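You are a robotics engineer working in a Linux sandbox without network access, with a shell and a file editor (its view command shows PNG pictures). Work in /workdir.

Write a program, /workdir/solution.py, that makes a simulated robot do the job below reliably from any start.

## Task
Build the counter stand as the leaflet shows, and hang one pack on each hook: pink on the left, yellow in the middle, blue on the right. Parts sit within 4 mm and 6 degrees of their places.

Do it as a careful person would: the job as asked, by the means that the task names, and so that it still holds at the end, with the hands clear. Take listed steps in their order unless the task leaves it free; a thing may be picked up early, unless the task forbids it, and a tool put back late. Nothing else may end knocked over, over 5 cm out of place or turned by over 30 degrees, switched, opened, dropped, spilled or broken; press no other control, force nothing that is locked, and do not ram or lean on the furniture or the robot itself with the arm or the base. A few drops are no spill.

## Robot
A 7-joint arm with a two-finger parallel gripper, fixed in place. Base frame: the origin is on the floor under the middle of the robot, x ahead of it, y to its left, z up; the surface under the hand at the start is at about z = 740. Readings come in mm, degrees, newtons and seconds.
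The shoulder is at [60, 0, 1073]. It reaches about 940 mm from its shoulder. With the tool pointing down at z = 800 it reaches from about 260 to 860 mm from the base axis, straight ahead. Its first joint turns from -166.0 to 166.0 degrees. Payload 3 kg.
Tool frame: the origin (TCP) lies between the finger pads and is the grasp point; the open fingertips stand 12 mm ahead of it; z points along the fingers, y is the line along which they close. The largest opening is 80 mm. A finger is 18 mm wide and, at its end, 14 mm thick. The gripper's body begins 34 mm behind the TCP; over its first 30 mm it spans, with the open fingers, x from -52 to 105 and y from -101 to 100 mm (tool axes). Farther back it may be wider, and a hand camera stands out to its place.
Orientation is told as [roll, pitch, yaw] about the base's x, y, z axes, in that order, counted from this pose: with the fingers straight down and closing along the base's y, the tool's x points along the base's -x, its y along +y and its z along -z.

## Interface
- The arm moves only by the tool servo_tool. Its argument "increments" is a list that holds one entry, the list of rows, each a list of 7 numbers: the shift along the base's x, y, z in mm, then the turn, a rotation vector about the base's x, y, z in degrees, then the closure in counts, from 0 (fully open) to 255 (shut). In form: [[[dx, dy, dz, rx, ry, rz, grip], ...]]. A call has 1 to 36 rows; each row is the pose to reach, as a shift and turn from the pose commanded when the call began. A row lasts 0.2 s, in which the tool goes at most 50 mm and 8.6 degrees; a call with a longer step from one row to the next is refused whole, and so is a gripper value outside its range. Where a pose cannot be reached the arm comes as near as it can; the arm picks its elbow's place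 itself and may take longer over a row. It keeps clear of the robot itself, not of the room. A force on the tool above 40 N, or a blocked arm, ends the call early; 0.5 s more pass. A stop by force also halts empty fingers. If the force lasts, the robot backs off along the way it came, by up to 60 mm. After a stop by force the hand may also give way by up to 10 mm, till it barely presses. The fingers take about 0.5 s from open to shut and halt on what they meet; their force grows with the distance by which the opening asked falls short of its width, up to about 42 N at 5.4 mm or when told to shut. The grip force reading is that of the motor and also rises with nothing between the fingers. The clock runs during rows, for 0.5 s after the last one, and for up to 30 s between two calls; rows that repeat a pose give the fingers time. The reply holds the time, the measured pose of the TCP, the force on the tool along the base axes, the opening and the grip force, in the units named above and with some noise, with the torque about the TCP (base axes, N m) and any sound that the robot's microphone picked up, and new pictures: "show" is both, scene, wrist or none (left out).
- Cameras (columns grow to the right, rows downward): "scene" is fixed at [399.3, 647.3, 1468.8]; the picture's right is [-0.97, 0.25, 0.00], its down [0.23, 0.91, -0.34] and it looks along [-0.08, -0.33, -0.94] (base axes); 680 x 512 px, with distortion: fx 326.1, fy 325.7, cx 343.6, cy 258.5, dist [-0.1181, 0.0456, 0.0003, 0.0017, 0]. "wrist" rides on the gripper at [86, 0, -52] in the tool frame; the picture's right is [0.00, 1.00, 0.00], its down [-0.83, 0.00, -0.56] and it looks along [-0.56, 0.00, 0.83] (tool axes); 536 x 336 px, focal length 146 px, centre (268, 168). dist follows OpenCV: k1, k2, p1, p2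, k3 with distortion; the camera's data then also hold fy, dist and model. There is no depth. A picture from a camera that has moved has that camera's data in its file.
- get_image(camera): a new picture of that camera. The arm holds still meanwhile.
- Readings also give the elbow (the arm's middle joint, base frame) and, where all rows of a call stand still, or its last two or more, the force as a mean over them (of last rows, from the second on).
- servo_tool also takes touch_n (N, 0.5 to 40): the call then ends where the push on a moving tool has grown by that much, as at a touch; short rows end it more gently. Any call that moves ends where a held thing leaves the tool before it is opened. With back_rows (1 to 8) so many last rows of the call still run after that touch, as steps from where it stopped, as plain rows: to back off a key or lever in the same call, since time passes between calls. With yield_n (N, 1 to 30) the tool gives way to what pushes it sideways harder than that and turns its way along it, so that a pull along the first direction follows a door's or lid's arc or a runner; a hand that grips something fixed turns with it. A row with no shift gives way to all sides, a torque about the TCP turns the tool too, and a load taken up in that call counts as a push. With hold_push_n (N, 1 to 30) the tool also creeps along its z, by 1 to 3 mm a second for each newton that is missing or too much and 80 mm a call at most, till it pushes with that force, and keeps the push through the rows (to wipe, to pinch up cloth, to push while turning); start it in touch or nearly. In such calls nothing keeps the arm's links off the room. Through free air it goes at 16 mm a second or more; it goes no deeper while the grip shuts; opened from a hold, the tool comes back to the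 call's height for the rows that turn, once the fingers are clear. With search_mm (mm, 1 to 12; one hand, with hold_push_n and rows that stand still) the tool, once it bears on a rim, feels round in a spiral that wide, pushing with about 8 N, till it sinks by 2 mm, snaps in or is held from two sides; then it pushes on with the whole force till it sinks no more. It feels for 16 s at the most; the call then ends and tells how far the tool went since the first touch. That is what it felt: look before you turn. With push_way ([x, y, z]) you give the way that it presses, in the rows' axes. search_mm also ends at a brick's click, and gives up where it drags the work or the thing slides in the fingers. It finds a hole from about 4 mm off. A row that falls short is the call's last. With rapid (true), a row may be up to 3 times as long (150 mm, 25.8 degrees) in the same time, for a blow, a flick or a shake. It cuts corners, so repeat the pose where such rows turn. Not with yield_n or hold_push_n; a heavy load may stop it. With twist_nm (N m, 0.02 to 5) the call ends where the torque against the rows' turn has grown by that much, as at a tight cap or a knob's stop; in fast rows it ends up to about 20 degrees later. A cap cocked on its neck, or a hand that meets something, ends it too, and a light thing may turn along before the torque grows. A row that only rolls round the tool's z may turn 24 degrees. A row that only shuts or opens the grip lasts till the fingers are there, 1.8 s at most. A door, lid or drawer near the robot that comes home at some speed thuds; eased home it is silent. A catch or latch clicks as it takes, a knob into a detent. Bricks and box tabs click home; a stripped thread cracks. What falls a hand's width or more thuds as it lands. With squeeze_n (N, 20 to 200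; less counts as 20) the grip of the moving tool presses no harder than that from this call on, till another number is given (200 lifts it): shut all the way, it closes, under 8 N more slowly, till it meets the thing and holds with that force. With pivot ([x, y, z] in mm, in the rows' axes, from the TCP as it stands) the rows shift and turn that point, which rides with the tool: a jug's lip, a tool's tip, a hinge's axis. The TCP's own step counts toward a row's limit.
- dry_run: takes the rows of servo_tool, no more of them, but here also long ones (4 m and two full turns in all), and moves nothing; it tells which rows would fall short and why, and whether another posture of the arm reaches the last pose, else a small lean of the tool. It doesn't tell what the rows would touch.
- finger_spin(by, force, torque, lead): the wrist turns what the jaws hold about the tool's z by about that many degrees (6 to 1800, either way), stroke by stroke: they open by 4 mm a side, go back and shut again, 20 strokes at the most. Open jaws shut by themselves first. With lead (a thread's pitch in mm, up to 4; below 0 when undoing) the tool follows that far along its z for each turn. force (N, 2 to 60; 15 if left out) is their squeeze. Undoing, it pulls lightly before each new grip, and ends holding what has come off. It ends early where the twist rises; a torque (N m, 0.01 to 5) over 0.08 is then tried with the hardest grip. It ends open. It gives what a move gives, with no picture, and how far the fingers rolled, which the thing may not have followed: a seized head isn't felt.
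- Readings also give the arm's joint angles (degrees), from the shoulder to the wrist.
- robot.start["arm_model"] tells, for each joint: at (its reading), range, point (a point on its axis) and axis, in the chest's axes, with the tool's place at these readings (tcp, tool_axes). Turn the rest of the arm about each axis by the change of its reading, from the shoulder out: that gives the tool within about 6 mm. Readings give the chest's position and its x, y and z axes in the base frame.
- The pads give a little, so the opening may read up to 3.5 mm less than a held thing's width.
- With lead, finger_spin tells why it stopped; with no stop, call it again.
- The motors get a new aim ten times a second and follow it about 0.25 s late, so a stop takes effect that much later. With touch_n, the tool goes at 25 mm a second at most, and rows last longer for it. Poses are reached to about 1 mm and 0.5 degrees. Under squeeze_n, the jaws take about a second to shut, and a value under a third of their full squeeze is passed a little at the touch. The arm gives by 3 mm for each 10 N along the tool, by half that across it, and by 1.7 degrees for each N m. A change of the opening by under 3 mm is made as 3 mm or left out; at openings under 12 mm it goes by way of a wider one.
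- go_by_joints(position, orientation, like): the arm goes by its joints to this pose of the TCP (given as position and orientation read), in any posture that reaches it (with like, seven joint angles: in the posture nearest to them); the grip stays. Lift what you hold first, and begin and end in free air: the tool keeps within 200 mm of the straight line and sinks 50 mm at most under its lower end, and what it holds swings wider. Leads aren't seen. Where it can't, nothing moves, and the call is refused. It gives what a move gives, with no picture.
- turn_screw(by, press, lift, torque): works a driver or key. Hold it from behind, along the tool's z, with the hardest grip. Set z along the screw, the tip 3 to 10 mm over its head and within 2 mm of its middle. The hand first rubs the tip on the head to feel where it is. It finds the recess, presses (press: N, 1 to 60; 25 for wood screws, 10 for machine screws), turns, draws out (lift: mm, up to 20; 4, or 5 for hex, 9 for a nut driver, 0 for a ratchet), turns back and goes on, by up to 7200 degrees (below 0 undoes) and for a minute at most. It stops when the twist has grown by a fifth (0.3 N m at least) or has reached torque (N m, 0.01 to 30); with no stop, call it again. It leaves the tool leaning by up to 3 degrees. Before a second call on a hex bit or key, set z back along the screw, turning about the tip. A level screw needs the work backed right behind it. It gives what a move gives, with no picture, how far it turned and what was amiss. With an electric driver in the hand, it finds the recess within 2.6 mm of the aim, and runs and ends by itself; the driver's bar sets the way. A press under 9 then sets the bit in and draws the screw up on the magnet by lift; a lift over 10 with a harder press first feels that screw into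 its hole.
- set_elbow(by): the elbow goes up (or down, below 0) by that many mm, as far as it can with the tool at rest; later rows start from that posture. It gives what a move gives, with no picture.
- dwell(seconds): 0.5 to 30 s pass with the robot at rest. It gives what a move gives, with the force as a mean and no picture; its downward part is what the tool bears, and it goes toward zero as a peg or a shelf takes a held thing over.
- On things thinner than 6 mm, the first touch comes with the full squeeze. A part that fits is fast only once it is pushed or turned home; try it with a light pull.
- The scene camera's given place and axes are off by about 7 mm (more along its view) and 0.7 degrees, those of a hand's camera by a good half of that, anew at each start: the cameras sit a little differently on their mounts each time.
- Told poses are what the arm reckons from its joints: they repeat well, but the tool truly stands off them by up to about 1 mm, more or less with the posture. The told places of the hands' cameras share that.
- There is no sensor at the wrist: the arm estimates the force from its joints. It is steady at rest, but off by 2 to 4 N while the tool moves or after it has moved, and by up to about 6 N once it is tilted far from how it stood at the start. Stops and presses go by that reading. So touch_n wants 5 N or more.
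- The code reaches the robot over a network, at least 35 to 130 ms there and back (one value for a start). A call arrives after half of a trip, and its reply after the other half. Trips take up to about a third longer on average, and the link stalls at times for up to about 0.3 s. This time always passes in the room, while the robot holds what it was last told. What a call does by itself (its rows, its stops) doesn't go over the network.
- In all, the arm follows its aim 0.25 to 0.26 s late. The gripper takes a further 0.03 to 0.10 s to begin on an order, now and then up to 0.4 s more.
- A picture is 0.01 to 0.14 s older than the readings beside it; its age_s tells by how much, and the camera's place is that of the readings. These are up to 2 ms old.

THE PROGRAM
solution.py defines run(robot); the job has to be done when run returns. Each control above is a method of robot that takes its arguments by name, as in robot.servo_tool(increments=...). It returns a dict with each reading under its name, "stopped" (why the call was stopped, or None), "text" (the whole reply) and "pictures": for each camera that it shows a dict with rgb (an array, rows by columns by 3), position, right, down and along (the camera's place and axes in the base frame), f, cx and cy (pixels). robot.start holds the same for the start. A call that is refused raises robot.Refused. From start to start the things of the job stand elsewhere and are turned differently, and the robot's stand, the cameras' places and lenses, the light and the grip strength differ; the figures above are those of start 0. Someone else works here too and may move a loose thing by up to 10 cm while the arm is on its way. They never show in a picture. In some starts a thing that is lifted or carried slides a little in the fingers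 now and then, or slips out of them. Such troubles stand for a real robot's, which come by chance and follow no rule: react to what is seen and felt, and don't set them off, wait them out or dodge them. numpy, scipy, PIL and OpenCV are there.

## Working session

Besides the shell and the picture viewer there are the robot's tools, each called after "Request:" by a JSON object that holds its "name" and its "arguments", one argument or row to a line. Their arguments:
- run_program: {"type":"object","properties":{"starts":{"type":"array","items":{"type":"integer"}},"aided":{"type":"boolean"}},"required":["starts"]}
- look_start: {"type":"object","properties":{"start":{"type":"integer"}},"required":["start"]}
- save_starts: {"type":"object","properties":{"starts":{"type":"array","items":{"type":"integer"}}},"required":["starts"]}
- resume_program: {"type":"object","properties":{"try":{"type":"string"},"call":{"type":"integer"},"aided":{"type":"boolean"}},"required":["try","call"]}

Start 0 reads:
clock: 0.0
position: [352.2, 333.6, 1115.9]
orientation: [-0.1, 0.0, 0.0]
ft_force: [0.0, 0.0, 0.0]
ft_torque: [0.0, 0.0, 0.0]
opening: 79.9
finger_force: 0.2
joint angles: [48.2, -19.9, 0.6, 133.0, 0.1, 66.9, 48.7]
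elbow: [40.1, -21.9, 1398.1]
chest position: [0.1, -0.2, 1072.9]
chest axes: [[1.0, 0.0, 0.0], [0.0, 1.0, 0.0], [0.0, 0.0, 1.0]]
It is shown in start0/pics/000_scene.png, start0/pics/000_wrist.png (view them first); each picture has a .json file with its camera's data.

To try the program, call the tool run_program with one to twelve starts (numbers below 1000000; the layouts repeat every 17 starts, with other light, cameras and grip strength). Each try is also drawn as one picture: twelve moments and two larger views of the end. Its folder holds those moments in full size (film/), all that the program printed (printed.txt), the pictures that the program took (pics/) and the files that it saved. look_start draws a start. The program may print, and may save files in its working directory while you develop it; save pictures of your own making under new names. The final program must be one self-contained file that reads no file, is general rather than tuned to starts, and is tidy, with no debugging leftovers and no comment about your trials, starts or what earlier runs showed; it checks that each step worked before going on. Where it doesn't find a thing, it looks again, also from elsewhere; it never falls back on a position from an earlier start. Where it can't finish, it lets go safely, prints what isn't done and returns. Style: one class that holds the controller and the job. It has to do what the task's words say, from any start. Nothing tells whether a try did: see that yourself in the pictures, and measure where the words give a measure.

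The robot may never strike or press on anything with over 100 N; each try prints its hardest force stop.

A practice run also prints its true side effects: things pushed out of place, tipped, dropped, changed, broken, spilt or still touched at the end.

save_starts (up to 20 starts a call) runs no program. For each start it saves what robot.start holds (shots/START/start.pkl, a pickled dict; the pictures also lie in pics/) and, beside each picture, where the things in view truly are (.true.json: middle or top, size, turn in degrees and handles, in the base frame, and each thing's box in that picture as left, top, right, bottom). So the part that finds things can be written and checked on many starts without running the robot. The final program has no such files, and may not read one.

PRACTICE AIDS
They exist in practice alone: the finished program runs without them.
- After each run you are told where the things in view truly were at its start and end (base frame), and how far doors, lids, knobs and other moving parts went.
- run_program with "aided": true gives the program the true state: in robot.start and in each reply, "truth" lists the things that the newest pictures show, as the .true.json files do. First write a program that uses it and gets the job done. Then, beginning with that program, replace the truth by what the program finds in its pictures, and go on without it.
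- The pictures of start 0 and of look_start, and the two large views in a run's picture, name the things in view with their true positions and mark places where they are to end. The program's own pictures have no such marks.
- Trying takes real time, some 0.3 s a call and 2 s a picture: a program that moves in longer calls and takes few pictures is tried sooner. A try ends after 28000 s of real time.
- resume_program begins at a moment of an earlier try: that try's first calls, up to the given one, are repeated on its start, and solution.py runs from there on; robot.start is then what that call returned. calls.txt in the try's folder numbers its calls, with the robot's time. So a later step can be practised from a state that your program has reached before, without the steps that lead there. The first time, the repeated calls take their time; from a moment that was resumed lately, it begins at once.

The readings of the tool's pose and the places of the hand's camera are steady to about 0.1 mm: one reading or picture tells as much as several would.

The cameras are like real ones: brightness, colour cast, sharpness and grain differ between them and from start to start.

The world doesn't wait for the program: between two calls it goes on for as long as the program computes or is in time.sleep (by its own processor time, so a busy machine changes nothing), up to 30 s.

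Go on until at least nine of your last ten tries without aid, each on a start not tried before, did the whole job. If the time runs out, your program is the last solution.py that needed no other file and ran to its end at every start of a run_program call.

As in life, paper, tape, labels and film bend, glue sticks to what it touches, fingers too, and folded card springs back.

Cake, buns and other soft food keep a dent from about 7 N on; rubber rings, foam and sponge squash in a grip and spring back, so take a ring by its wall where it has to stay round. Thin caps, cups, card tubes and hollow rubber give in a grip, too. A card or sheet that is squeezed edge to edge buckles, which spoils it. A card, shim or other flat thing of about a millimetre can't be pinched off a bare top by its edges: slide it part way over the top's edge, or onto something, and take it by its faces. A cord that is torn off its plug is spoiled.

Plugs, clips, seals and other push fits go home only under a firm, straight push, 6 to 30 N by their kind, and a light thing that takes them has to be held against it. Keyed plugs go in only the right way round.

```bash
cd /workdir; ls -laR . | head -50; cat start0/pics/*.json; nproc; free -g; python3 -c "import cv2, numpy, scipy; print(cv2.__version__, numpy.__version__, scipy.__version__)"
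```

```text
.:
total 16
drwxr-xr-x  4 agent agent 4096 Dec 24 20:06 .
drwxr-xr-x 22 root  root  4096 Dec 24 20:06 ..
drwxr-xr-x  2 agent agent 4096 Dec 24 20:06 pics
drwxr-xr-x  3 agent agent 4096 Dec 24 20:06 start0

./pics:
total 8
drwxr-xr-x 2 agent agent 4096 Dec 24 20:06 .
drwxr-xr-x 4 agent agent 4096 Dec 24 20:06 ..

./start0:
total 12
drwxr-xr-x 3 agent agent 4096 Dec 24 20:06 .
drwxr-xr-x 4 agent agent 4096 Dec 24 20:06 ..
drwxr-xr-x 2 agent agent 4096 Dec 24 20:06 pics

./start0/pics:
total 788
drwxr-xr-x 2 agent agent   4096 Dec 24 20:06 .
drwxr-xr-x 3 agent agent   4096 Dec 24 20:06 ..
-rw-r--r-- 1 agent agent    274 Jan  1  1970 000_scene.json
-rw-r--r-- 1 agent agent 519785 Jan  1  1970 000_scene.png
-rw-r--r-- 1 agent agent    192 Jan  1  1970 000_wrist.json
-rw-r--r-- 1 agent agent 268368 Jan  1  1970 000_wrist.png
{"position": [399.3, 647.3, 1468.8], "right": [-0.9695, 0.2452, 0.0], "down": [0.2308, 0.9125, -0.3378], "along": [-0.0828, -0.3275, -0.9412], "f": 326.1, "cx": 343.6, "cy": 258.5, "fy": 325.7, "dist": [-0.1181, 0.0456, 0.0003, 0.0017, 0], "model": "radial", "age_s": 0.061}{"position": [265.3, 334.0, 1167.2], "right": [-0.0005, 1.0, -0.0009], "down": [0.827, 0.0009, 0.5622], "along": [0.5622, -0.0005, -0.827], "f": 146.5, "cx": 268.0, "cy": 168.0, "age_s": 0.03}2
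               total        used        free      shared  buff/cache   available
Mem:               3           0           3           0           0           3
Swap:              0           0           0
4.12.0 2.3.5 1.16.1
```

View /workdir/start0/pics/000_scene.png

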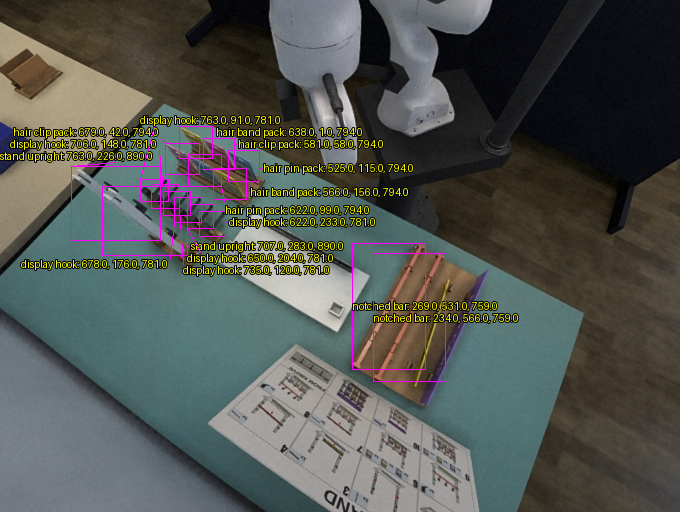

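View /workdir/start0/pics/000_wrist.png

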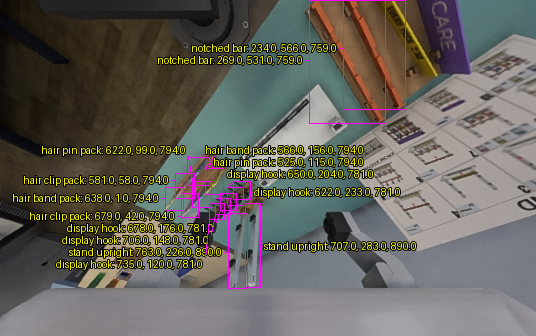

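Request:
{"name": "save_starts", "arguments": {
  "starts": [0,1,2,3,4,5,6,7,8,9,10,11,12,13,14,15,16]
}}

```text
shots/0: start.pkl, pics/000_scene.true.json, pics/000_wrist.true.json
shots/1: start.pkl, pics/000_scene.true.json, pics/000_wrist.true.json
shots/2: start.pkl, pics/000_scene.true.json, pics/000_wrist.true.json
shots/3: start.pkl, pics/000_scene.true.json, pics/000_wrist.true.json
shots/4: start.pkl, pics/000_scene.true.json, pics/000_wrist.true.json
shots/5: start.pkl, pics/000_scene.true.json, pics/000_wrist.true.json
shots/6: start.pkl, pics/000_scene.true.json, pics/000_wrist.true.json
shots/7: start.pkl, pics/000_scene.true.json, pics/000_wrist.true.json
shots/8: start.pkl, pics/000_scene.true.json, pics/000_wrist.true.json
shots/9: start.pkl, pics/000_scene.true.json, pics/000_wrist.true.json
shots/10: start.pkl, pics/000_scene.true.json, pics/000_wrist.true.json
shots/11: start.pkl, pics/000_scene.true.json, pics/000_wrist.true.json
shots/12: start.pkl, pics/000_scene.true.json, pics/000_wrist.true.json
shots/13: start.pkl, pics/000_scene.true.json, pics/000_wrist.true.json
shots/14: start.pkl, pics/000_scene.true.json, pics/000_wrist.true.json
shots/15: start.pkl, pics/000_scene.true.json, pics/000_wrist.true.json
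shots/16: start.pkl, pics/000_scene.true.json, pics/000_wrist.true.json
```

```bash
cd /workdir; ls -R shots/0; cat shots/0/pics/000_scene.true.json; echo; cat shots/0/pics/000_wrist.true.json; python3 -c "
import pickle
s=pickle.load(open('shots/0/start.pkl','rb'))
for k,v in s.items():
    if k!='pictures': print(k, v)
for k,v in s['pictures'].items(): print(k, {a:(b if a!='rgb' else b.shape) for a,b in v.items()})
"
```

```text
shots/0:
pics
start.pkl

shots/0/pics:
000_scene.json
000_scene.png
000_scene.true.json
000_wrist.json
000_wrist.png
000_wrist.true.json
{"time_s": 0.0, "things": [{"name": "stand upright", "centre": [707.0, 283.0, 890.0], "size": [20.0, 29.0, 285.0], "yaw": -45.0, "tilt": 0, "foot_top_z": [748.0, 1033.0], "box": [102, 186, 187, 255]}, {"name": "stand upright", "centre": [763.0, 226.0, 890.0], "size": [20.0, 29.0, 285.0], "yaw": -45.0, "tilt": 0, "foot_top_z": [748.0, 1033.0], "box": [71, 166, 160, 240]}, {"name": "notched bar", "centre": [269.0, 531.0, 759.0], "size": [314.0, 16.0, 22.0], "yaw": 45.0, "tilt": 0, "foot_top_z": [748.0, 770.0], "box": [352, 243, 425, 369]}, {"name": "display hook", "centre": [622.0, 233.0, 781.0], "size": [18.0, 69.0, 37.0], "yaw": -45.0, "tilt": 2, "foot_top_z": [761.0, 800.0], "box": [199, 211, 225, 236]}, {"name": "hair clip pack", "centre": [581.0, 58.0, 794.0], "size": [64.0, 14.0, 92.0], "yaw": -45.0, "tilt": 0, "foot_top_z": [748.0, 840.0], "box": [203, 138, 234, 169]}, {"name": "display hook", "centre": [650.0, 204.0, 781.0], "size": [18.0, 69.0, 37.0], "yaw": -45.0, "tilt": 2, "foot_top_z": [761.0, 800.0], "box": [187, 204, 213, 228]}, {"name": "hair band pack", "centre": [638.0, 1.0, 794.0], "size": [64.0, 14.0, 92.0], "yaw": -45.0, "tilt": 0, "foot_top_z": [748.0, 840.0], "box": [179, 126, 212, 158]},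 {"name": "display hook", "centre": [678.0, 176.0, 781.0], "size": [18.0, 69.0, 37.0], "yaw": -45.0, "tilt": 2, "foot_top_z": [761.0, 800.0], "box": [174, 197, 201, 222]}, {"name": "hair pin pack", "centre": [525.0, 115.0, 794.0], "size": [64.0, 14.0, 92.0], "yaw": -45.0, "tilt": 0, "foot_top_z": [748.0, 840.0], "box": [228, 150, 259, 181]}, {"name": "notched bar", "centre": [234.0, 566.0, 759.0], "size": [314.0, 16.0, 22.0], "yaw": 45.0, "tilt": 0, "foot_top_z": [748.0, 770.0], "box": [373, 253, 445, 381]}, {"name": "display hook", "centre": [706.0, 148.0, 781.0], "size": [18.0, 69.0, 37.0], "yaw": -45.0, "tilt": 2, "foot_top_z": [761.0, 800.0], "box": [163, 191, 190, 215]}, {"name": "hair clip pack", "centre": [679.0, 42.0, 794.0], "size": [64.0, 14.0, 92.0], "yaw": -45.0, "tilt": 0, "foot_top_z": [748.0, 840.0], "box": [165, 143, 199, 174]}, {"name": "display hook", "centre": [735.0, 120.0, 781.0], "size": [18.0, 69.0, 37.0], "yaw": -45.0, "tilt": 2, "foot_top_z": [761.0, 800.0], "box": [151, 184, 179, 208]}, {"name": "hair band pack", "centre": [566.0, 156.0, 794.0], "size": [64.0, 14.0, 92.0], "yaw": -45.0, "tilt": 0, "foot_top_z": [748.0, 840.0], "box": [213, 168, 246, 199]}, {"name": "display hook", "centre": [763.0, 91.0, 781.0], "size": [18.0, 69.0, 37.0], "yaw": -45.0, "tilt": 2, "foot_top_z": [761.0, 800.0], "box": [140, 179, 168, 201]}, {"name": "hair pin pack", "centre": [622.0, 99.0, 794.0], "size": [64.0, 14.0, 92.0], "yaw": -45.0, "tilt": 0, "foot_top_z": [748.0, 840.0], "box": [188, 154, 221, 186]}]}
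{"time_s": 0.0, "things": [{"name": "stand upright", "centre": [707.0, 283.0, 890.0], "size": [20.0, 29.0, 285.0], "yaw": -45.0, "tilt": 0, "foot_top_z": [748.0, 1033.0], "box": [245, 203, 260, 287]}, {"name": "stand upright", "centre": [763.0, 226.0, 890.0], "size": [20.0, 29.0, 285.0], "yaw": -45.0, "tilt": 0, "foot_top_z": [748.0, 1033.0], "box": [228, 213, 247, 288]}, {"name": "notched bar", "centre": [269.0, 531.0, 759.0], "size": [314.0, 16.0, 22.0], "yaw": 45.0, "tilt": 0, "foot_top_z": [748.0, 770.0], "box": [309, 0, 385, 123]}, {"name": "display hook", "centre": [622.0, 233.0, 781.0], "size": [18.0, 69.0, 37.0], "yaw": -45.0, "tilt": 2, "foot_top_z": [761.0, 800.0], "box": [233, 181, 250, 199]}, {"name": "hair clip pack", "centre": [581.0, 58.0, 794.0], "size": [64.0, 14.0, 92.0], "yaw": -45.0, "tilt": 0, "foot_top_z": [748.0, 840.0], "box": [175, 173, 194, 198]}, {"name": "display hook", "centre": [650.0, 204.0, 781.0], "size": [18.0, 69.0, 37.0], "yaw": -45.0, "tilt": 2, "foot_top_z": [761.0, 800.0], "box": [227, 187, 243, 205]}, {"name": "hair band pack", "centre": [638.0, 1.0, 794.0], "size": [64.0, 14.0, 92.0], "yaw": -45.0, "tilt": 0, "foot_top_z": [748.0, 840.0], "box": [165, 187, 183, 210]}, {"name": "display hook", "centre": [678.0, 176.0, 781.0], "size": [18.0, 69.0, 37.0], "yaw": -45.0, "tilt": 2, "foot_top_z": [761.0, 800.0], "box": [220, 193, 236, 210]}, {"name": "hair pin pack", "centre": [525.0, 115.0, 794.0], "size": [64.0, 14.0, 92.0], "yaw": -45.0, "tilt": 0, "foot_top_z": [748.0, 840.0], "box": [187, 157, 209, 185]}, {"name": "notched bar", "centre": [234.0, 566.0, 759.0], "size": [314.0, 16.0, 22.0], "yaw": 45.0, "tilt": 0, "foot_top_z": [748.0, 770.0], "box": [343, 0, 405, 109]}, {"name": "display hook", "centre": [706.0, 148.0, 781.0], "size":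 [18.0, 69.0, 37.0], "yaw": -45.0, "tilt": 2, "foot_top_z": [761.0, 800.0], "box": [215, 198, 230, 214]}, {"name": "hair clip pack", "centre": [679.0, 42.0, 794.0], "size": [64.0, 14.0, 92.0], "yaw": -45.0, "tilt": 0, "foot_top_z": [748.0, 840.0], "box": [181, 193, 198, 217]}, {"name": "display hook", "centre": [735.0, 120.0, 781.0], "size": [18.0, 69.0, 37.0], "yaw": -45.0, "tilt": 2, "foot_top_z": [761.0, 800.0], "box": [209, 203, 224, 219]}, {"name": "hair band pack", "centre": [566.0, 156.0, 794.0], "size": [64.0, 14.0, 92.0], "yaw": -45.0, "tilt": 0, "foot_top_z": [748.0, 840.0], "box": [205, 168, 223, 194]}, {"name": "display hook", "centre": [763.0, 91.0, 781.0], "size": [18.0, 69.0, 37.0], "yaw": -45.0, "tilt": 2, "foot_top_z": [761.0, 800.0]}, {"name": "hair pin pack", "centre": [622.0, 99.0, 794.0], "size": [64.0, 14.0, 92.0], "yaw": -45.0, "tilt": 0, "foot_top_z": [748.0, 840.0], "box": [192, 181, 211, 207]}]}stopped None
text clock: 0.0
position: [352.2, 333.6, 1115.9]
orientation: [-0.1, 0.0, 0.0]
ft_force: [0.0, 0.0, 0.0]
ft_torque: [0.0, 0.0, 0.0]
opening: 79.9
finger_force: 0.2
joint angles: [48.2, -19.9, 0.6, 133.0, 0.1, 66.9, 48.7]
elbow: [40.1, -21.9, 1398.1]
chest position: [0.1, -0.2, 1072.9]
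chest axes: [[1.0, 0.0, 0.0], [0.0, 1.0, 0.0], [0.0, 0.0, 1.0]]
clock 0.0
position [352.2, 333.6, 1115.9]
orientation [-0.1, 0.0, 0.0]
ft_force [0.0, 0.0, 0.0]
ft_torque [0.0, 0.0, 0.0]
opening 79.9
finger_force 0.2
joint angles [48.2, -19.9, 0.6, 133.0, 0.1, 66.9, 48.7]
elbow [40.1, -21.9, 1398.1]
chest position [0.1, -0.2, 1072.9]
chest axes [[1.0, 0.0, 0.0], [0.0, 1.0, 0.0], [0.0, 0.0, 1.0]]
arm_model {'at': [48.19, -19.87, 0.58, 133.03, 0.14, 66.87, 48.68], 'range': [[-164.0, 164.0], [-99.0, 99.0], [-164.0, 164.0], [6.0, 174.0], [-164.0, 164.0], [-33.0, 179.0], [-209.0, 119.0]], 'point': [[60.0, 0.0, 0.0], [60.0, 0.0, 0.0], [-11.6, -80.0, 297.2], [39.5, -21.7, 325.2], [294.0, 267.9, 250.0], [294.0, 267.9, 250.0], [352.1, 333.9, 142.9]], 'axis': [[0.0, 0.0, 1.0], [-0.7453, 0.6667, 0.0], [-0.2266, -0.2533, 0.9405], [-0.7516, 0.6596, -0.0034], [0.6074, 0.6901, -0.3934], [-0.751, 0.6603, -0.0011], [0.0004, -0.0013, -1.0]], 'slides': [False, False, False, False, False, False, False], 'tcp': [352.2, 333.7, 42.9], 'tool_axes': [[-1.0, 0.0001, -0.0004], [0.0001, 1.0, -0.0013], [0.0004, -0.0013, -1.0]]}
scene {'position': array([ 399.3,  647.3, 1468.8]), 'right': array([-0.9695,  0.2452,  0.    ]), 'down': array([ 0.2308,  0.9125, -0.3378]), 'along': array([-0.0828, -0.3275, -0.9412]), 'f': 326.1, 'cx': 343.6, 'cy': 258.5, 'fy': 325.7, 'dist': array([-0.1181,  0.0456,  0.0003,  0.0017,  0.    ]), 'model': 'radial', 'age_s': 0.061, 'rgb': (512, 680, 3)}
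wrist {'position': array([ 265.3,  334. , 1167.2]), 'right': array([-5.e-04,  1.e+00, -9.e-04]), 'down': array([0.827 , 0.0009, 0.5622]), 'along': array([ 5.622e-01, -5.000e-04, -8.270e-01]), 'f': 146.5, 'cx': 268.0, 'cy': 168.0, 'age_s': 0.03, 'rgb': (336, 536, 3)}
```

```bash
cd /workdir; mkdir -p v; python3 -c "
import pickle,cv2,numpy as np
ims=[]
for i in range(17):
    s=pickle.load(open(f'shots/{i}/start.pkl','rb'))
    im=s['pictures']['scene']['rgb'][:,:,::-1].copy()
    cv2.putText(im,str(i),(10,30),0,1,(0,255,255),2)
    ims.append(im)
    print(i,s['position'],s['orientation'],s['chest position'],s['pictures']['scene']['position'],s['pictures']['scene']['f'],s['pictures']['wrist']['f'], s['pictures']['wrist']['rgb'].shape,s['pictures']['scene']['rgb'].shape)
ims.append(np.zeros_like(ims[0]))
for k in range(3):
    cv2.imwrite(f'v/m{k}.png',np.vstack([np.hstack(ims[6*k:6*k+3]),np.hstack(ims[6*k+3:6*k+6])]))
s=pickle.load(open(f'shots/0/start.pkl','rb'))
cv2.imwrite('v/s0.png',cv2.resize(s['pictures']['scene']['rgb'][100:,40:520,::-1],None,fx=3,fy=3,interpolation=cv2.INTER_CUBIC))
"
```

```text
0 [352.2, 333.6, 1115.9] [-0.1, 0.0, 0.0] [0.1, -0.2, 1072.9] [ 399.3  647.3 1468.8] 326.1 146.5 (336, 536, 3) (512, 680, 3)
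1 [393.0, -71.2, 1068.1] [0.1, 0.0, 0.0] [0.2, 0.1, 1073.1] [ 400.2  646.2 1309.3] 252.1 146.5 (336, 536, 3) (512, 680, 3)
2 [273.0, -428.4, 1111.6] [0.0, 0.0, -0.1] [-0.0, 0.1, 1073.1] [  53.5  496.  1470.3] 332.1 146.5 (336, 536, 3) (512, 680, 3)
3 [438.7, -34.6, 1096.0] [0.0, 0.0, 0.0] [-0.2, 0.2, 1073.0] [ 221.8 -643.7 1311.7] 299.8 146.5 (336, 536, 3) (512, 680, 3)
4 [523.3, -121.4, 1080.7] [0.0, 0.0, 0.0] [-0.0, -0.0, 1073.0] [ 224.6 -497.2 1310.3] 304.5 146.5 (336, 536, 3) (512, 680, 3)
5 [368.5, 421.0, 1050.8] [0.0, 0.0, 0.1] [-0.0, -0.0, 1072.9] [ 399.9  648.  1468.6] 356.5 146.5 (336, 536, 3) (512, 680, 3)
6 [486.4, -74.1, 1091.7] [0.0, 0.0, 0.0] [-0.1, -0.1, 1073.1] [ 401.8  646.9 1469.3] 252.1 146.5 (336, 536, 3) (512, 680, 3)
7 [332.5, 358.6, 1142.4] [0.0, 0.1, 0.0] [0.1, 0.1, 1073.1] [ 399.3  647.2 1468.9] 320.5 146.5 (336, 536, 3) (512, 680, 3)
8 [240.6, 434.6, 1091.7] [0.0, 0.0, 0.0] [0.1, -0.1, 1073.0] [ 400.4  647.3 1468.9] 301.8 146.5 (336, 536, 3) (512, 680, 3)
9 [516.4, -73.9, 1058.8] [0.0, 0.0, 0.0] [0.0, 0.0, 1072.9] [ 220.9  497.3 1468.9] 252.1 146.5 (336, 536, 3) (512, 680, 3)
10 [490.0, -221.8, 1143.2] [0.0, 0.0, 0.0] [-0.1, 0.1, 1073.1] [ 399.9  645.9 1469.5] 252.1 146.5 (336, 536, 3) (512, 680, 3)
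11 [513.2, -184.8, 1125.6] [-0.1, 0.1, 0.0] [-0.1, -0.0, 1073.0] [ 398.6  645.1 1470.2] 307.4 146.5 (336, 536, 3) (512, 680, 3)
12 [352.1, -175.6, 1112.1] [0.0, -0.1, 0.1] [0.1, -0.0, 1073.1] [ 399.5  645.9 1469.5] 252.1 146.5 (336, 536, 3) (512, 680, 3)
13 [477.7, -89.8, 1049.0] [-0.1, 0.0, 0.1] [-0.2, -0.0, 1073.1] [ 399.2  646.2 1469.4] 275.5 146.5 (336, 536, 3) (512, 680, 3)
14 [487.6, -170.7, 1119.5] [0.0, 0.0, 0.0] [0.2, -0.1, 1073.0] [ 399.1  646.4 1309.3] 252.1 146.5 (336, 536, 3) (512, 680, 3)
15 [478.5, 77.8, 1111.8] [0.0, 0.1, 0.1] [0.1, 0.0, 1073.0] [ 399.1  647.5 1308.8] 252.1 146.5 (336, 536, 3) (512, 680, 3)
16 [369.2, 170.8, 1156.3] [0.0, 0.0, 0.0] [0.0, 0.0, 1073.0] [ 403.4  645.9 1468.7] 252.1 146.5 (336, 536, 3) (512, 680, 3)
```

View /workdir/v/s0.png

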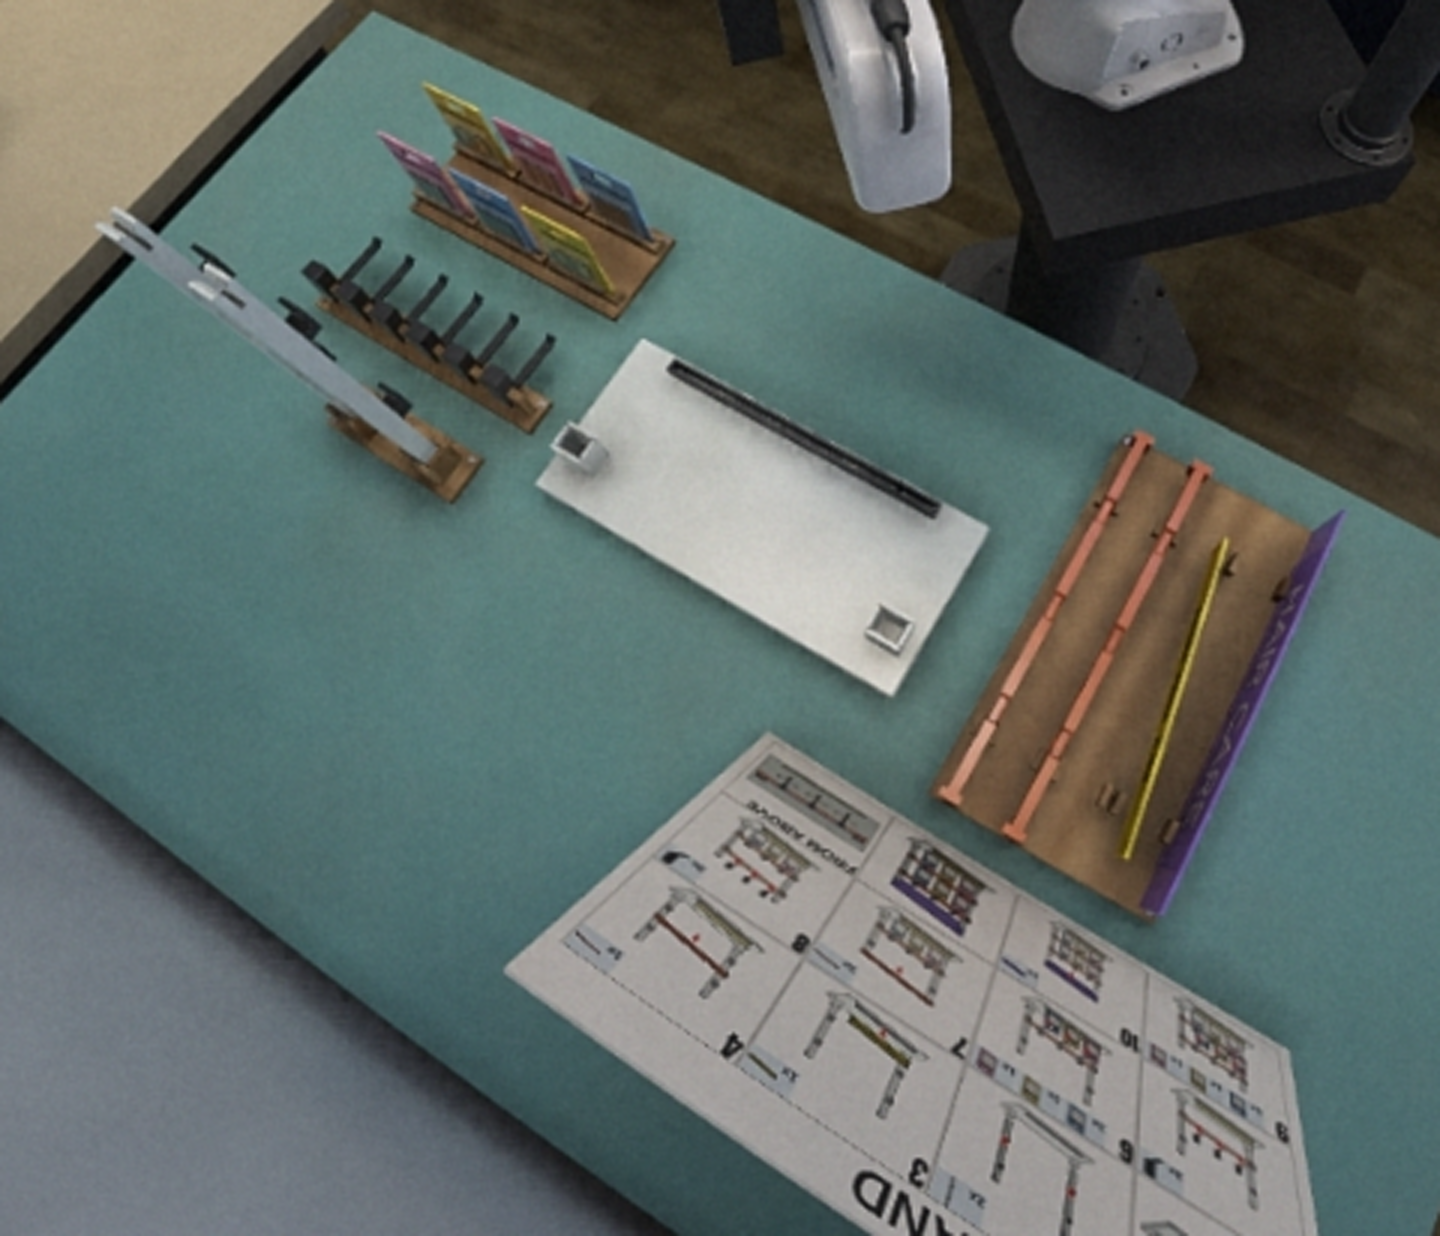

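View /workdir/v/m0.png

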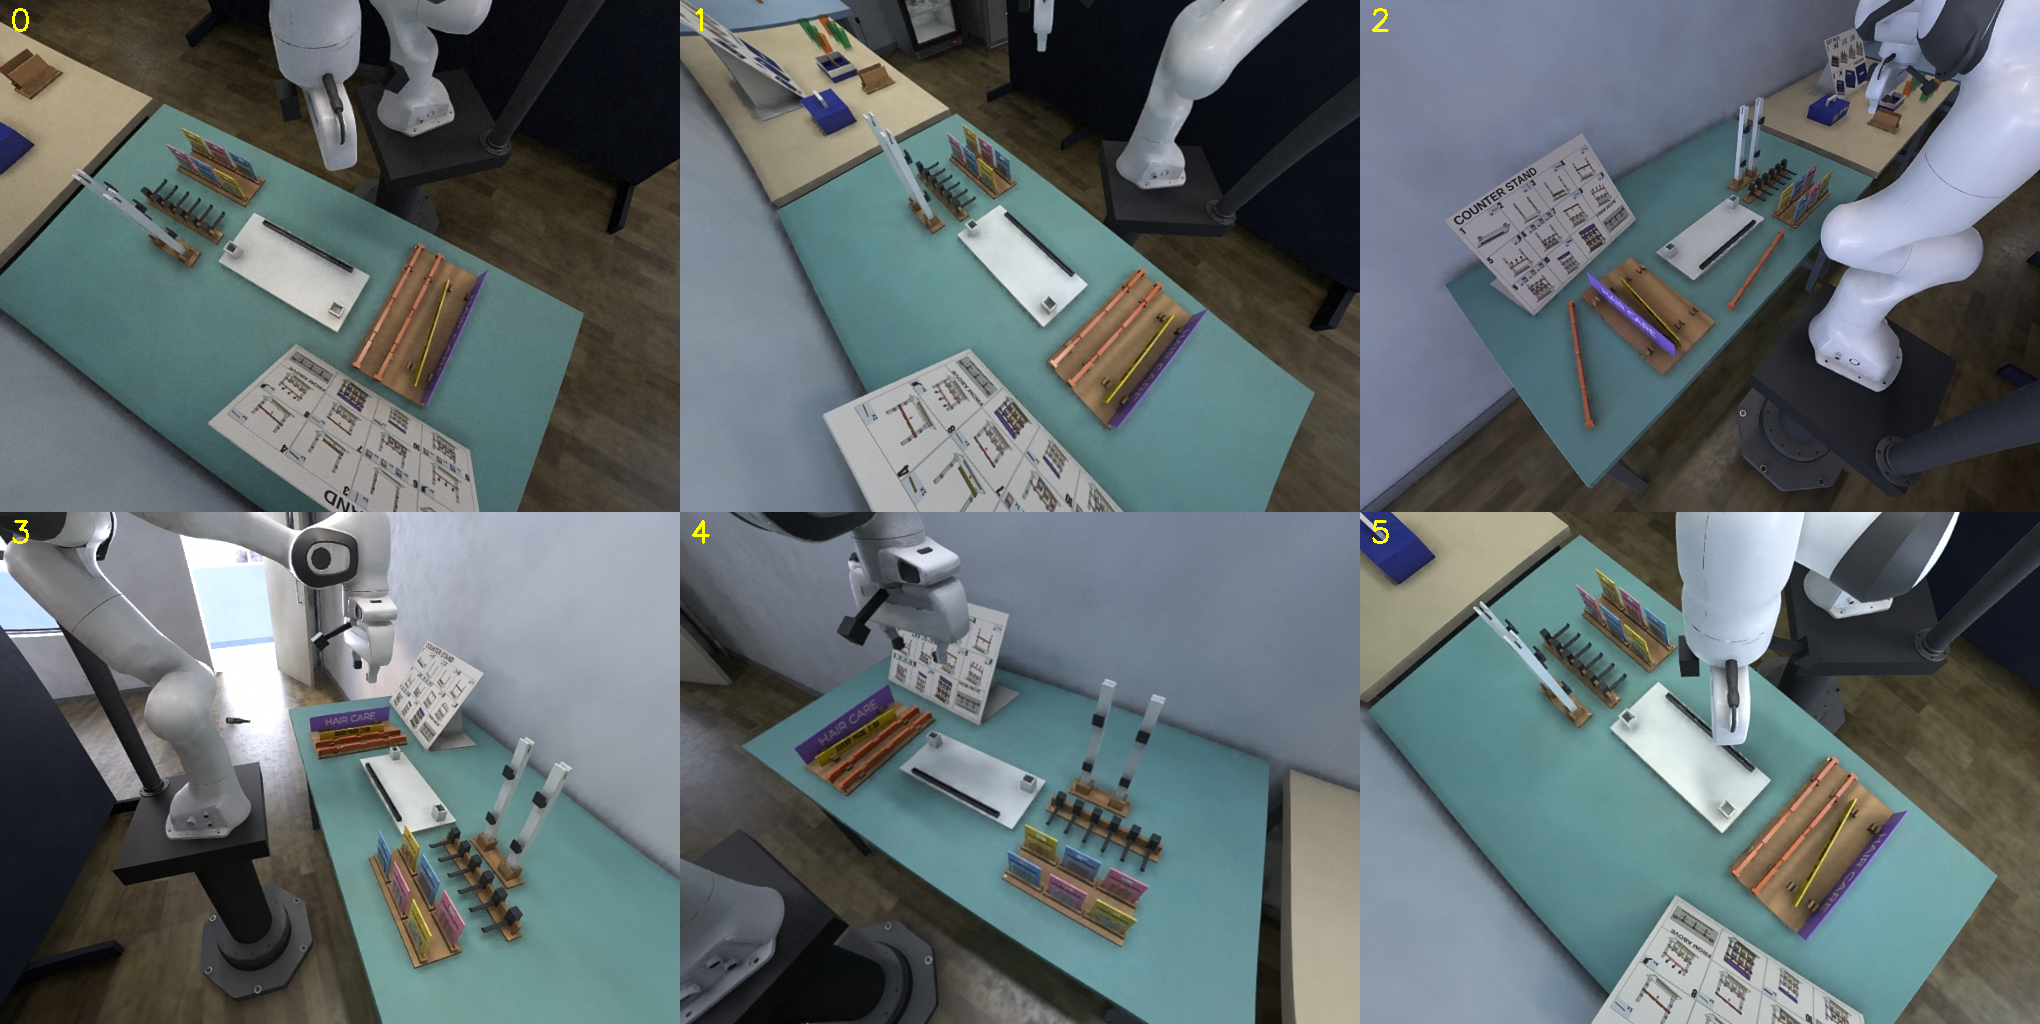

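View /workdir/v/m1.png

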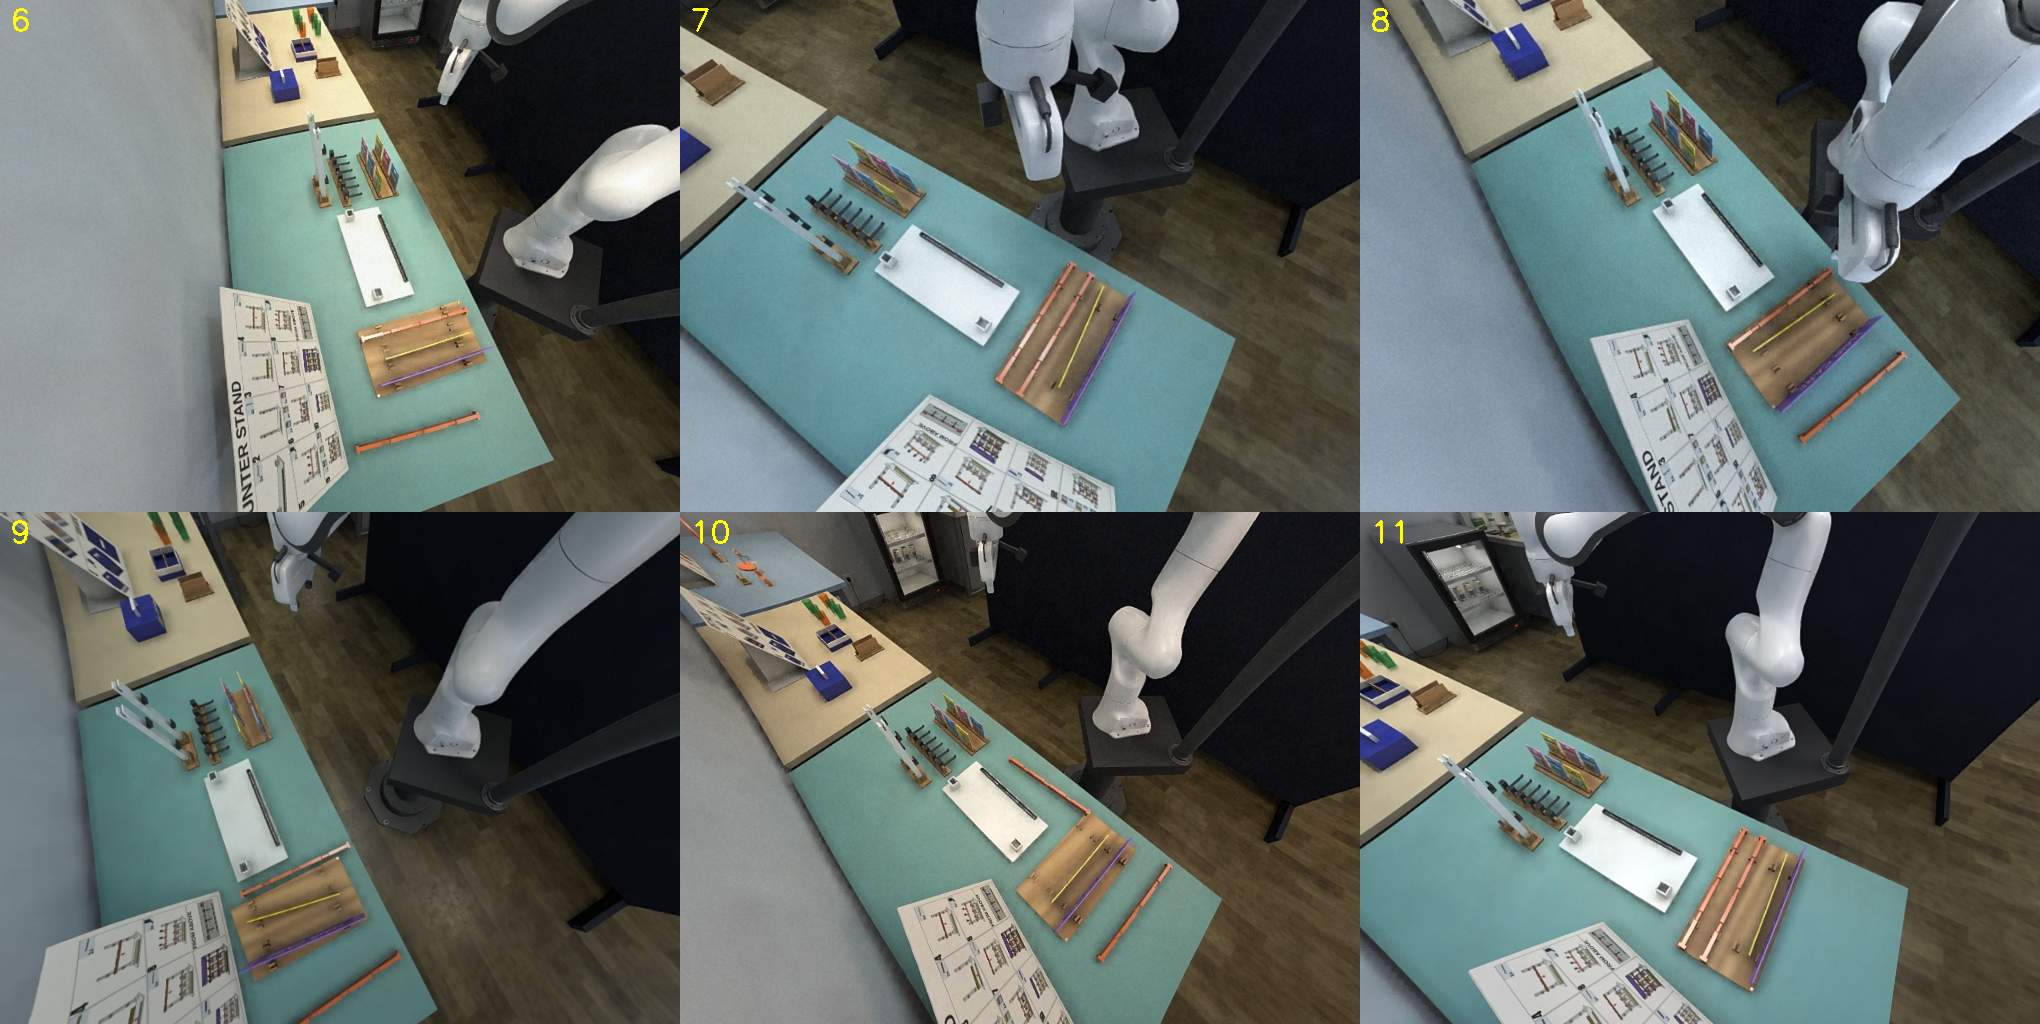

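View /workdir/v/m2.png

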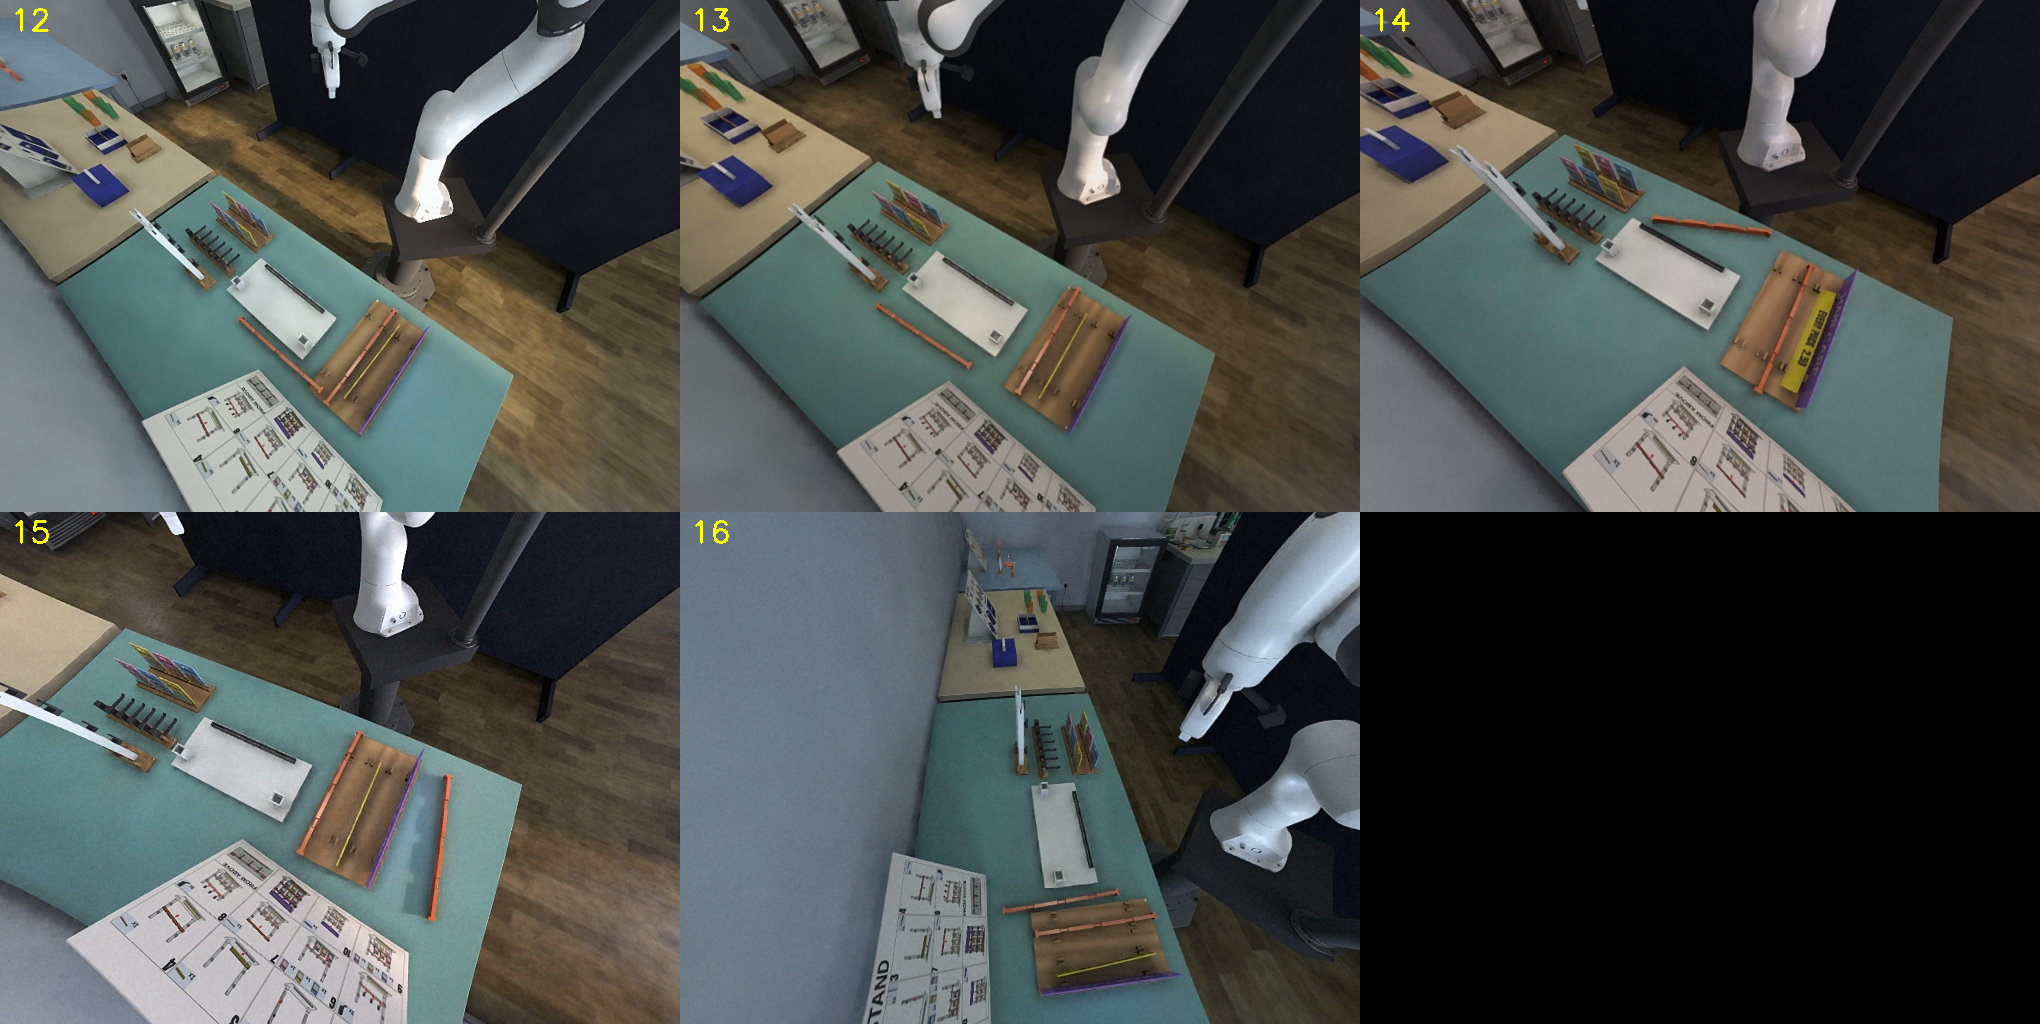

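```bash
cd /workdir; python3 -c "
import json
for i in range(17):
    t=json.load(open(f'shots/{i}/pics/000_scene.true.json'))['things']
    print('--',i)
    for x in t: print('  ',x['name'][:14].ljust(14),x['centre'],x['size'] if 'bar' in x['name'] or 'hair' not in x['name'] and 'hook' not in x['name'] and 'upr' not in x['name'] else '',x['yaw'],x['tilt'],[k for k in x if k not in ('name','centre','size','yaw','tilt','foot_top_z','box')]) if ('hook' not in x['name'] or i in (2,3)) and ('hair' not in x['name'] or i in (2,3)) else 0
"
```

```text
-- 0
   stand upright  [707.0, 283.0, 890.0]  -45.0 0 []
   stand upright  [763.0, 226.0, 890.0]  -45.0 0 []
   notched bar    [269.0, 531.0, 759.0] [314.0, 16.0, 22.0] 45.0 0 []
   notched bar    [234.0, 566.0, 759.0] [314.0, 16.0, 22.0] 45.0 0 []
-- 1
   stand upright  [672.0, 247.0, 890.0]  -45.0 0 []
   stand upright  [728.0, 191.0, 890.0]  -45.0 0 []
   notched bar    [234.0, 496.0, 759.0] [314.0, 16.0, 22.0] 45.0 0 []
   notched bar    [199.0, 531.0, 759.0] [314.0, 16.0, 22.0] 45.0 0 []
-- 2
   stand upright  [600.0, -300.0, 890.0]  -90.0 0 []
   stand upright  [600.0, -380.0, 890.0]  -90.0 0 []
   notched bar    [328.0, -39.0, 751.0] [314.0, 16.0, 22.0] -81.0 0 []
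   display hook   [504.0, -275.0, 781.0]  -90.0 2 []
   hair clip pack [352.0, -370.0, 794.0]  -90.0 0 []
   display hook   [504.0, -315.0, 781.0]  -90.0 2 []
   hair band pack [352.0, -450.0, 794.0]  -90.0 0 []
   display hook   [504.0, -355.0, 781.0]  -90.0 2 []
   hair pin pack  [352.0, -290.0, 794.0]  -90.0 0 []
   notched bar    [476.0, 455.0, 751.0] [314.0, 16.0, 22.0] 153.0 0 []
   display hook   [504.0, -395.0, 781.0]  -90.0 2 []
   hair clip pack [410.0, -450.0, 794.0]  -90.0 0 []
   display hook   [504.0, -435.0, 781.0]  -90.0 2 []
   hair band pack [410.0, -290.0, 794.0]  -90.0 0 []
   display hook   [504.0, -475.0, 781.0]  -90.0 2 []
   hair pin pack  [410.0, -370.0, 794.0]  -90.0 0 []
-- 3
   stand upright  [650.0, -300.0, 890.0]  -90.0 0 []
   stand upright  [650.0, -380.0, 890.0]  -90.0 0 []
   notched bar    [516.0, 185.0, 759.0] [314.0, 16.0, 22.0] 0.0 0 []
   display hook   [554.0, -275.0, 781.0]  -90.0 2 []
   hair clip pack [402.0, -370.0, 794.0]  -90.0 0 []
   display hook   [554.0, -315.0, 781.0]  -90.0 2 []
   hair band pack [402.0, -450.0, 794.0]  -90.0 0 []
   display hook   [554.0, -355.0, 781.0]  -90.0 2 []
   hair pin pack  [402.0, -290.0, 794.0]  -90.0 0 []
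   notched bar    [516.0, 235.0, 759.0] [314.0, 16.0, 22.0] 0.0 0 []
   display hook   [554.0, -395.0, 781.0]  -90.0 2 []
   hair clip pack [460.0, -450.0, 794.0]  -90.0 0 []
   display hook   [554.0, -435.0, 781.0]  -90.0 2 []
   hair band pack [460.0, -290.0, 794.0]  -90.0 0 []
   display hook   [554.0, -475.0, 781.0]  -90.0 2 []
   hair pin pack  [460.0, -370.0, 794.0]  -90.0 0 []
-- 4
   stand upright  [650.0, -400.0, 890.0]  -90.0 0 []
   stand upright  [650.0, -480.0, 890.0]  -90.0 0 []
   notched bar    [516.0, 85.0, 759.0] [314.0, 16.0, 22.0] 0.0 0 []
   notched bar    [516.0, 135.0, 759.0] [314.0, 16.0, 22.0] 0.0 0 []
-- 5
   stand upright  [672.0, 318.0, 890.0]  -45.0 0 []
   stand upright  [728.0, 261.0, 890.0]  -45.0 0 []
   notched bar    [234.0, 566.0, 759.0] [314.0, 16.0, 22.0] 45.0 0 []
   notched bar    [199.0, 602.0, 759.0] [314.0, 16.0, 22.0] 45.0 0 []
-- 6
   stand upright  [742.0, 176.0, 890.0]  -45.0 0 []
   stand upright  [799.0, 120.0, 890.0]  -45.0 0 []
   notched bar    [292.0, 436.0, 759.0] [314.0, 16.0, 22.0] 44.0 0 []
   notched bar    [178.0, 674.0, 751.0] [314.0, 16.0, 22.0] -138.0 0 []
-- 7
   stand upright  [778.0, 283.0, 890.0]  -45.0 0 []
   stand upright  [834.0, 226.0, 890.0]  -45.0 0 []
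   notched bar    [340.0, 531.0, 759.0] [314.0, 16.0, 22.0] 45.0 0 []
   notched bar    [305.0, 566.0, 759.0] [314.0, 16.0, 22.0] 45.0 0 []
-- 8
   stand upright  [672.0, 247.0, 890.0]  -45.0 0 []
   stand upright  [728.0, 191.0, 890.0]  -45.0 0 []
   notched bar    [234.0, 496.0, 759.0] [314.0, 16.0, 22.0] 45.0 0 []
   notched bar    [52.0, 669.0, 751.0] [314.0, 16.0, 22.0] -137.0 0 []
-- 9
   stand upright  [778.0, 353.0, 890.0]  -45.0 0 []
   stand upright  [834.0, 297.0, 890.0]  -45.0 0 []
   notched bar    [333.0, 549.0, 751.0] [314.0, 16.0, 22.0] 43.0 0 []
   notched bar    [122.0, 777.0, 751.0] [314.0, 16.0, 22.0] -131.0 0 []
-- 10
   stand upright  [742.0, 247.0, 890.0]  -45.0 0 []
   stand upright  [799.0, 191.0, 890.0]  -45.0 0 []
   notched bar    [328.0, 285.0, 755.0] [314.0, 16.0, 22.0] -41.0 1 []
   notched bar    [111.0, 655.0, 751.0] [314.0, 16.0, 22.0] -137.0 0 []
-- 11
   stand upright  [742.0, 177.0, 890.0]  -45.0 0 []
   stand upright  [799.0, 120.0, 890.0]  -45.0 0 []
   notched bar    [305.0, 425.0, 759.0] [314.0, 16.0, 22.0] 45.0 0 []
   notched bar    [269.0, 460.0, 759.0] [314.0, 16.0, 22.0] 45.0 0 []
-- 12
   stand upright  [813.0, 247.0, 890.0]  -45.0 0 []
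   stand upright  [870.0, 191.0, 890.0]  -45.0 0 []
   notched bar    [571.0, 502.0, 756.0] [314.0, 16.0, 22.0] -44.0 2 []
   notched bar    [340.0, 531.0, 759.0] [314.0, 16.0, 22.0] 45.0 0 []
-- 13
   stand upright  [742.0, 247.0, 890.0]  -45.0 0 []
   stand upright  [799.0, 191.0, 890.0]  -45.0 0 []
   notched bar    [617.0, 436.0, 751.0] [314.0, 16.0, 22.0] -41.0 0 []
   notched bar    [289.0, 508.0, 759.0] [314.0, 16.0, 22.0] 46.0 0 []
-- 14
   stand upright  [672.0, 247.0, 890.0]  -45.0 0 []
   stand upright  [728.0, 191.0, 890.0]  -45.0 0 []
   notched bar    [293.0, 264.0, 751.0] [314.0, 16.0, 22.0] -22.0 0 []
   notched bar    [194.0, 554.0, 759.0] [314.0, 16.0, 22.0] 47.0 0 []
-- 15
   stand upright  [813.0, 247.0, 890.0]  -45.0 0 []
   stand upright  [870.0, 191.0, 890.0]  -45.0 0 []
   notched bar    [375.0, 496.0, 759.0] [314.0, 16.0, 22.0] 45.0 0 []
   notched bar    [193.0, 689.0, 751.0] [314.0, 16.0, 22.0] 57.0 0 []
-- 16
   stand upright  [742.0, 247.0, 890.0]  -45.0 0 []
   stand upright  [799.0, 191.0, 890.0]  -45.0 0 []
   notched bar    [381.0, 526.0, 751.0] [314.0, 16.0, 22.0] 48.0 0 []
   notched bar    [279.0, 517.0, 759.0] [314.0, 16.0, 22.0] 46.0 0 []
```

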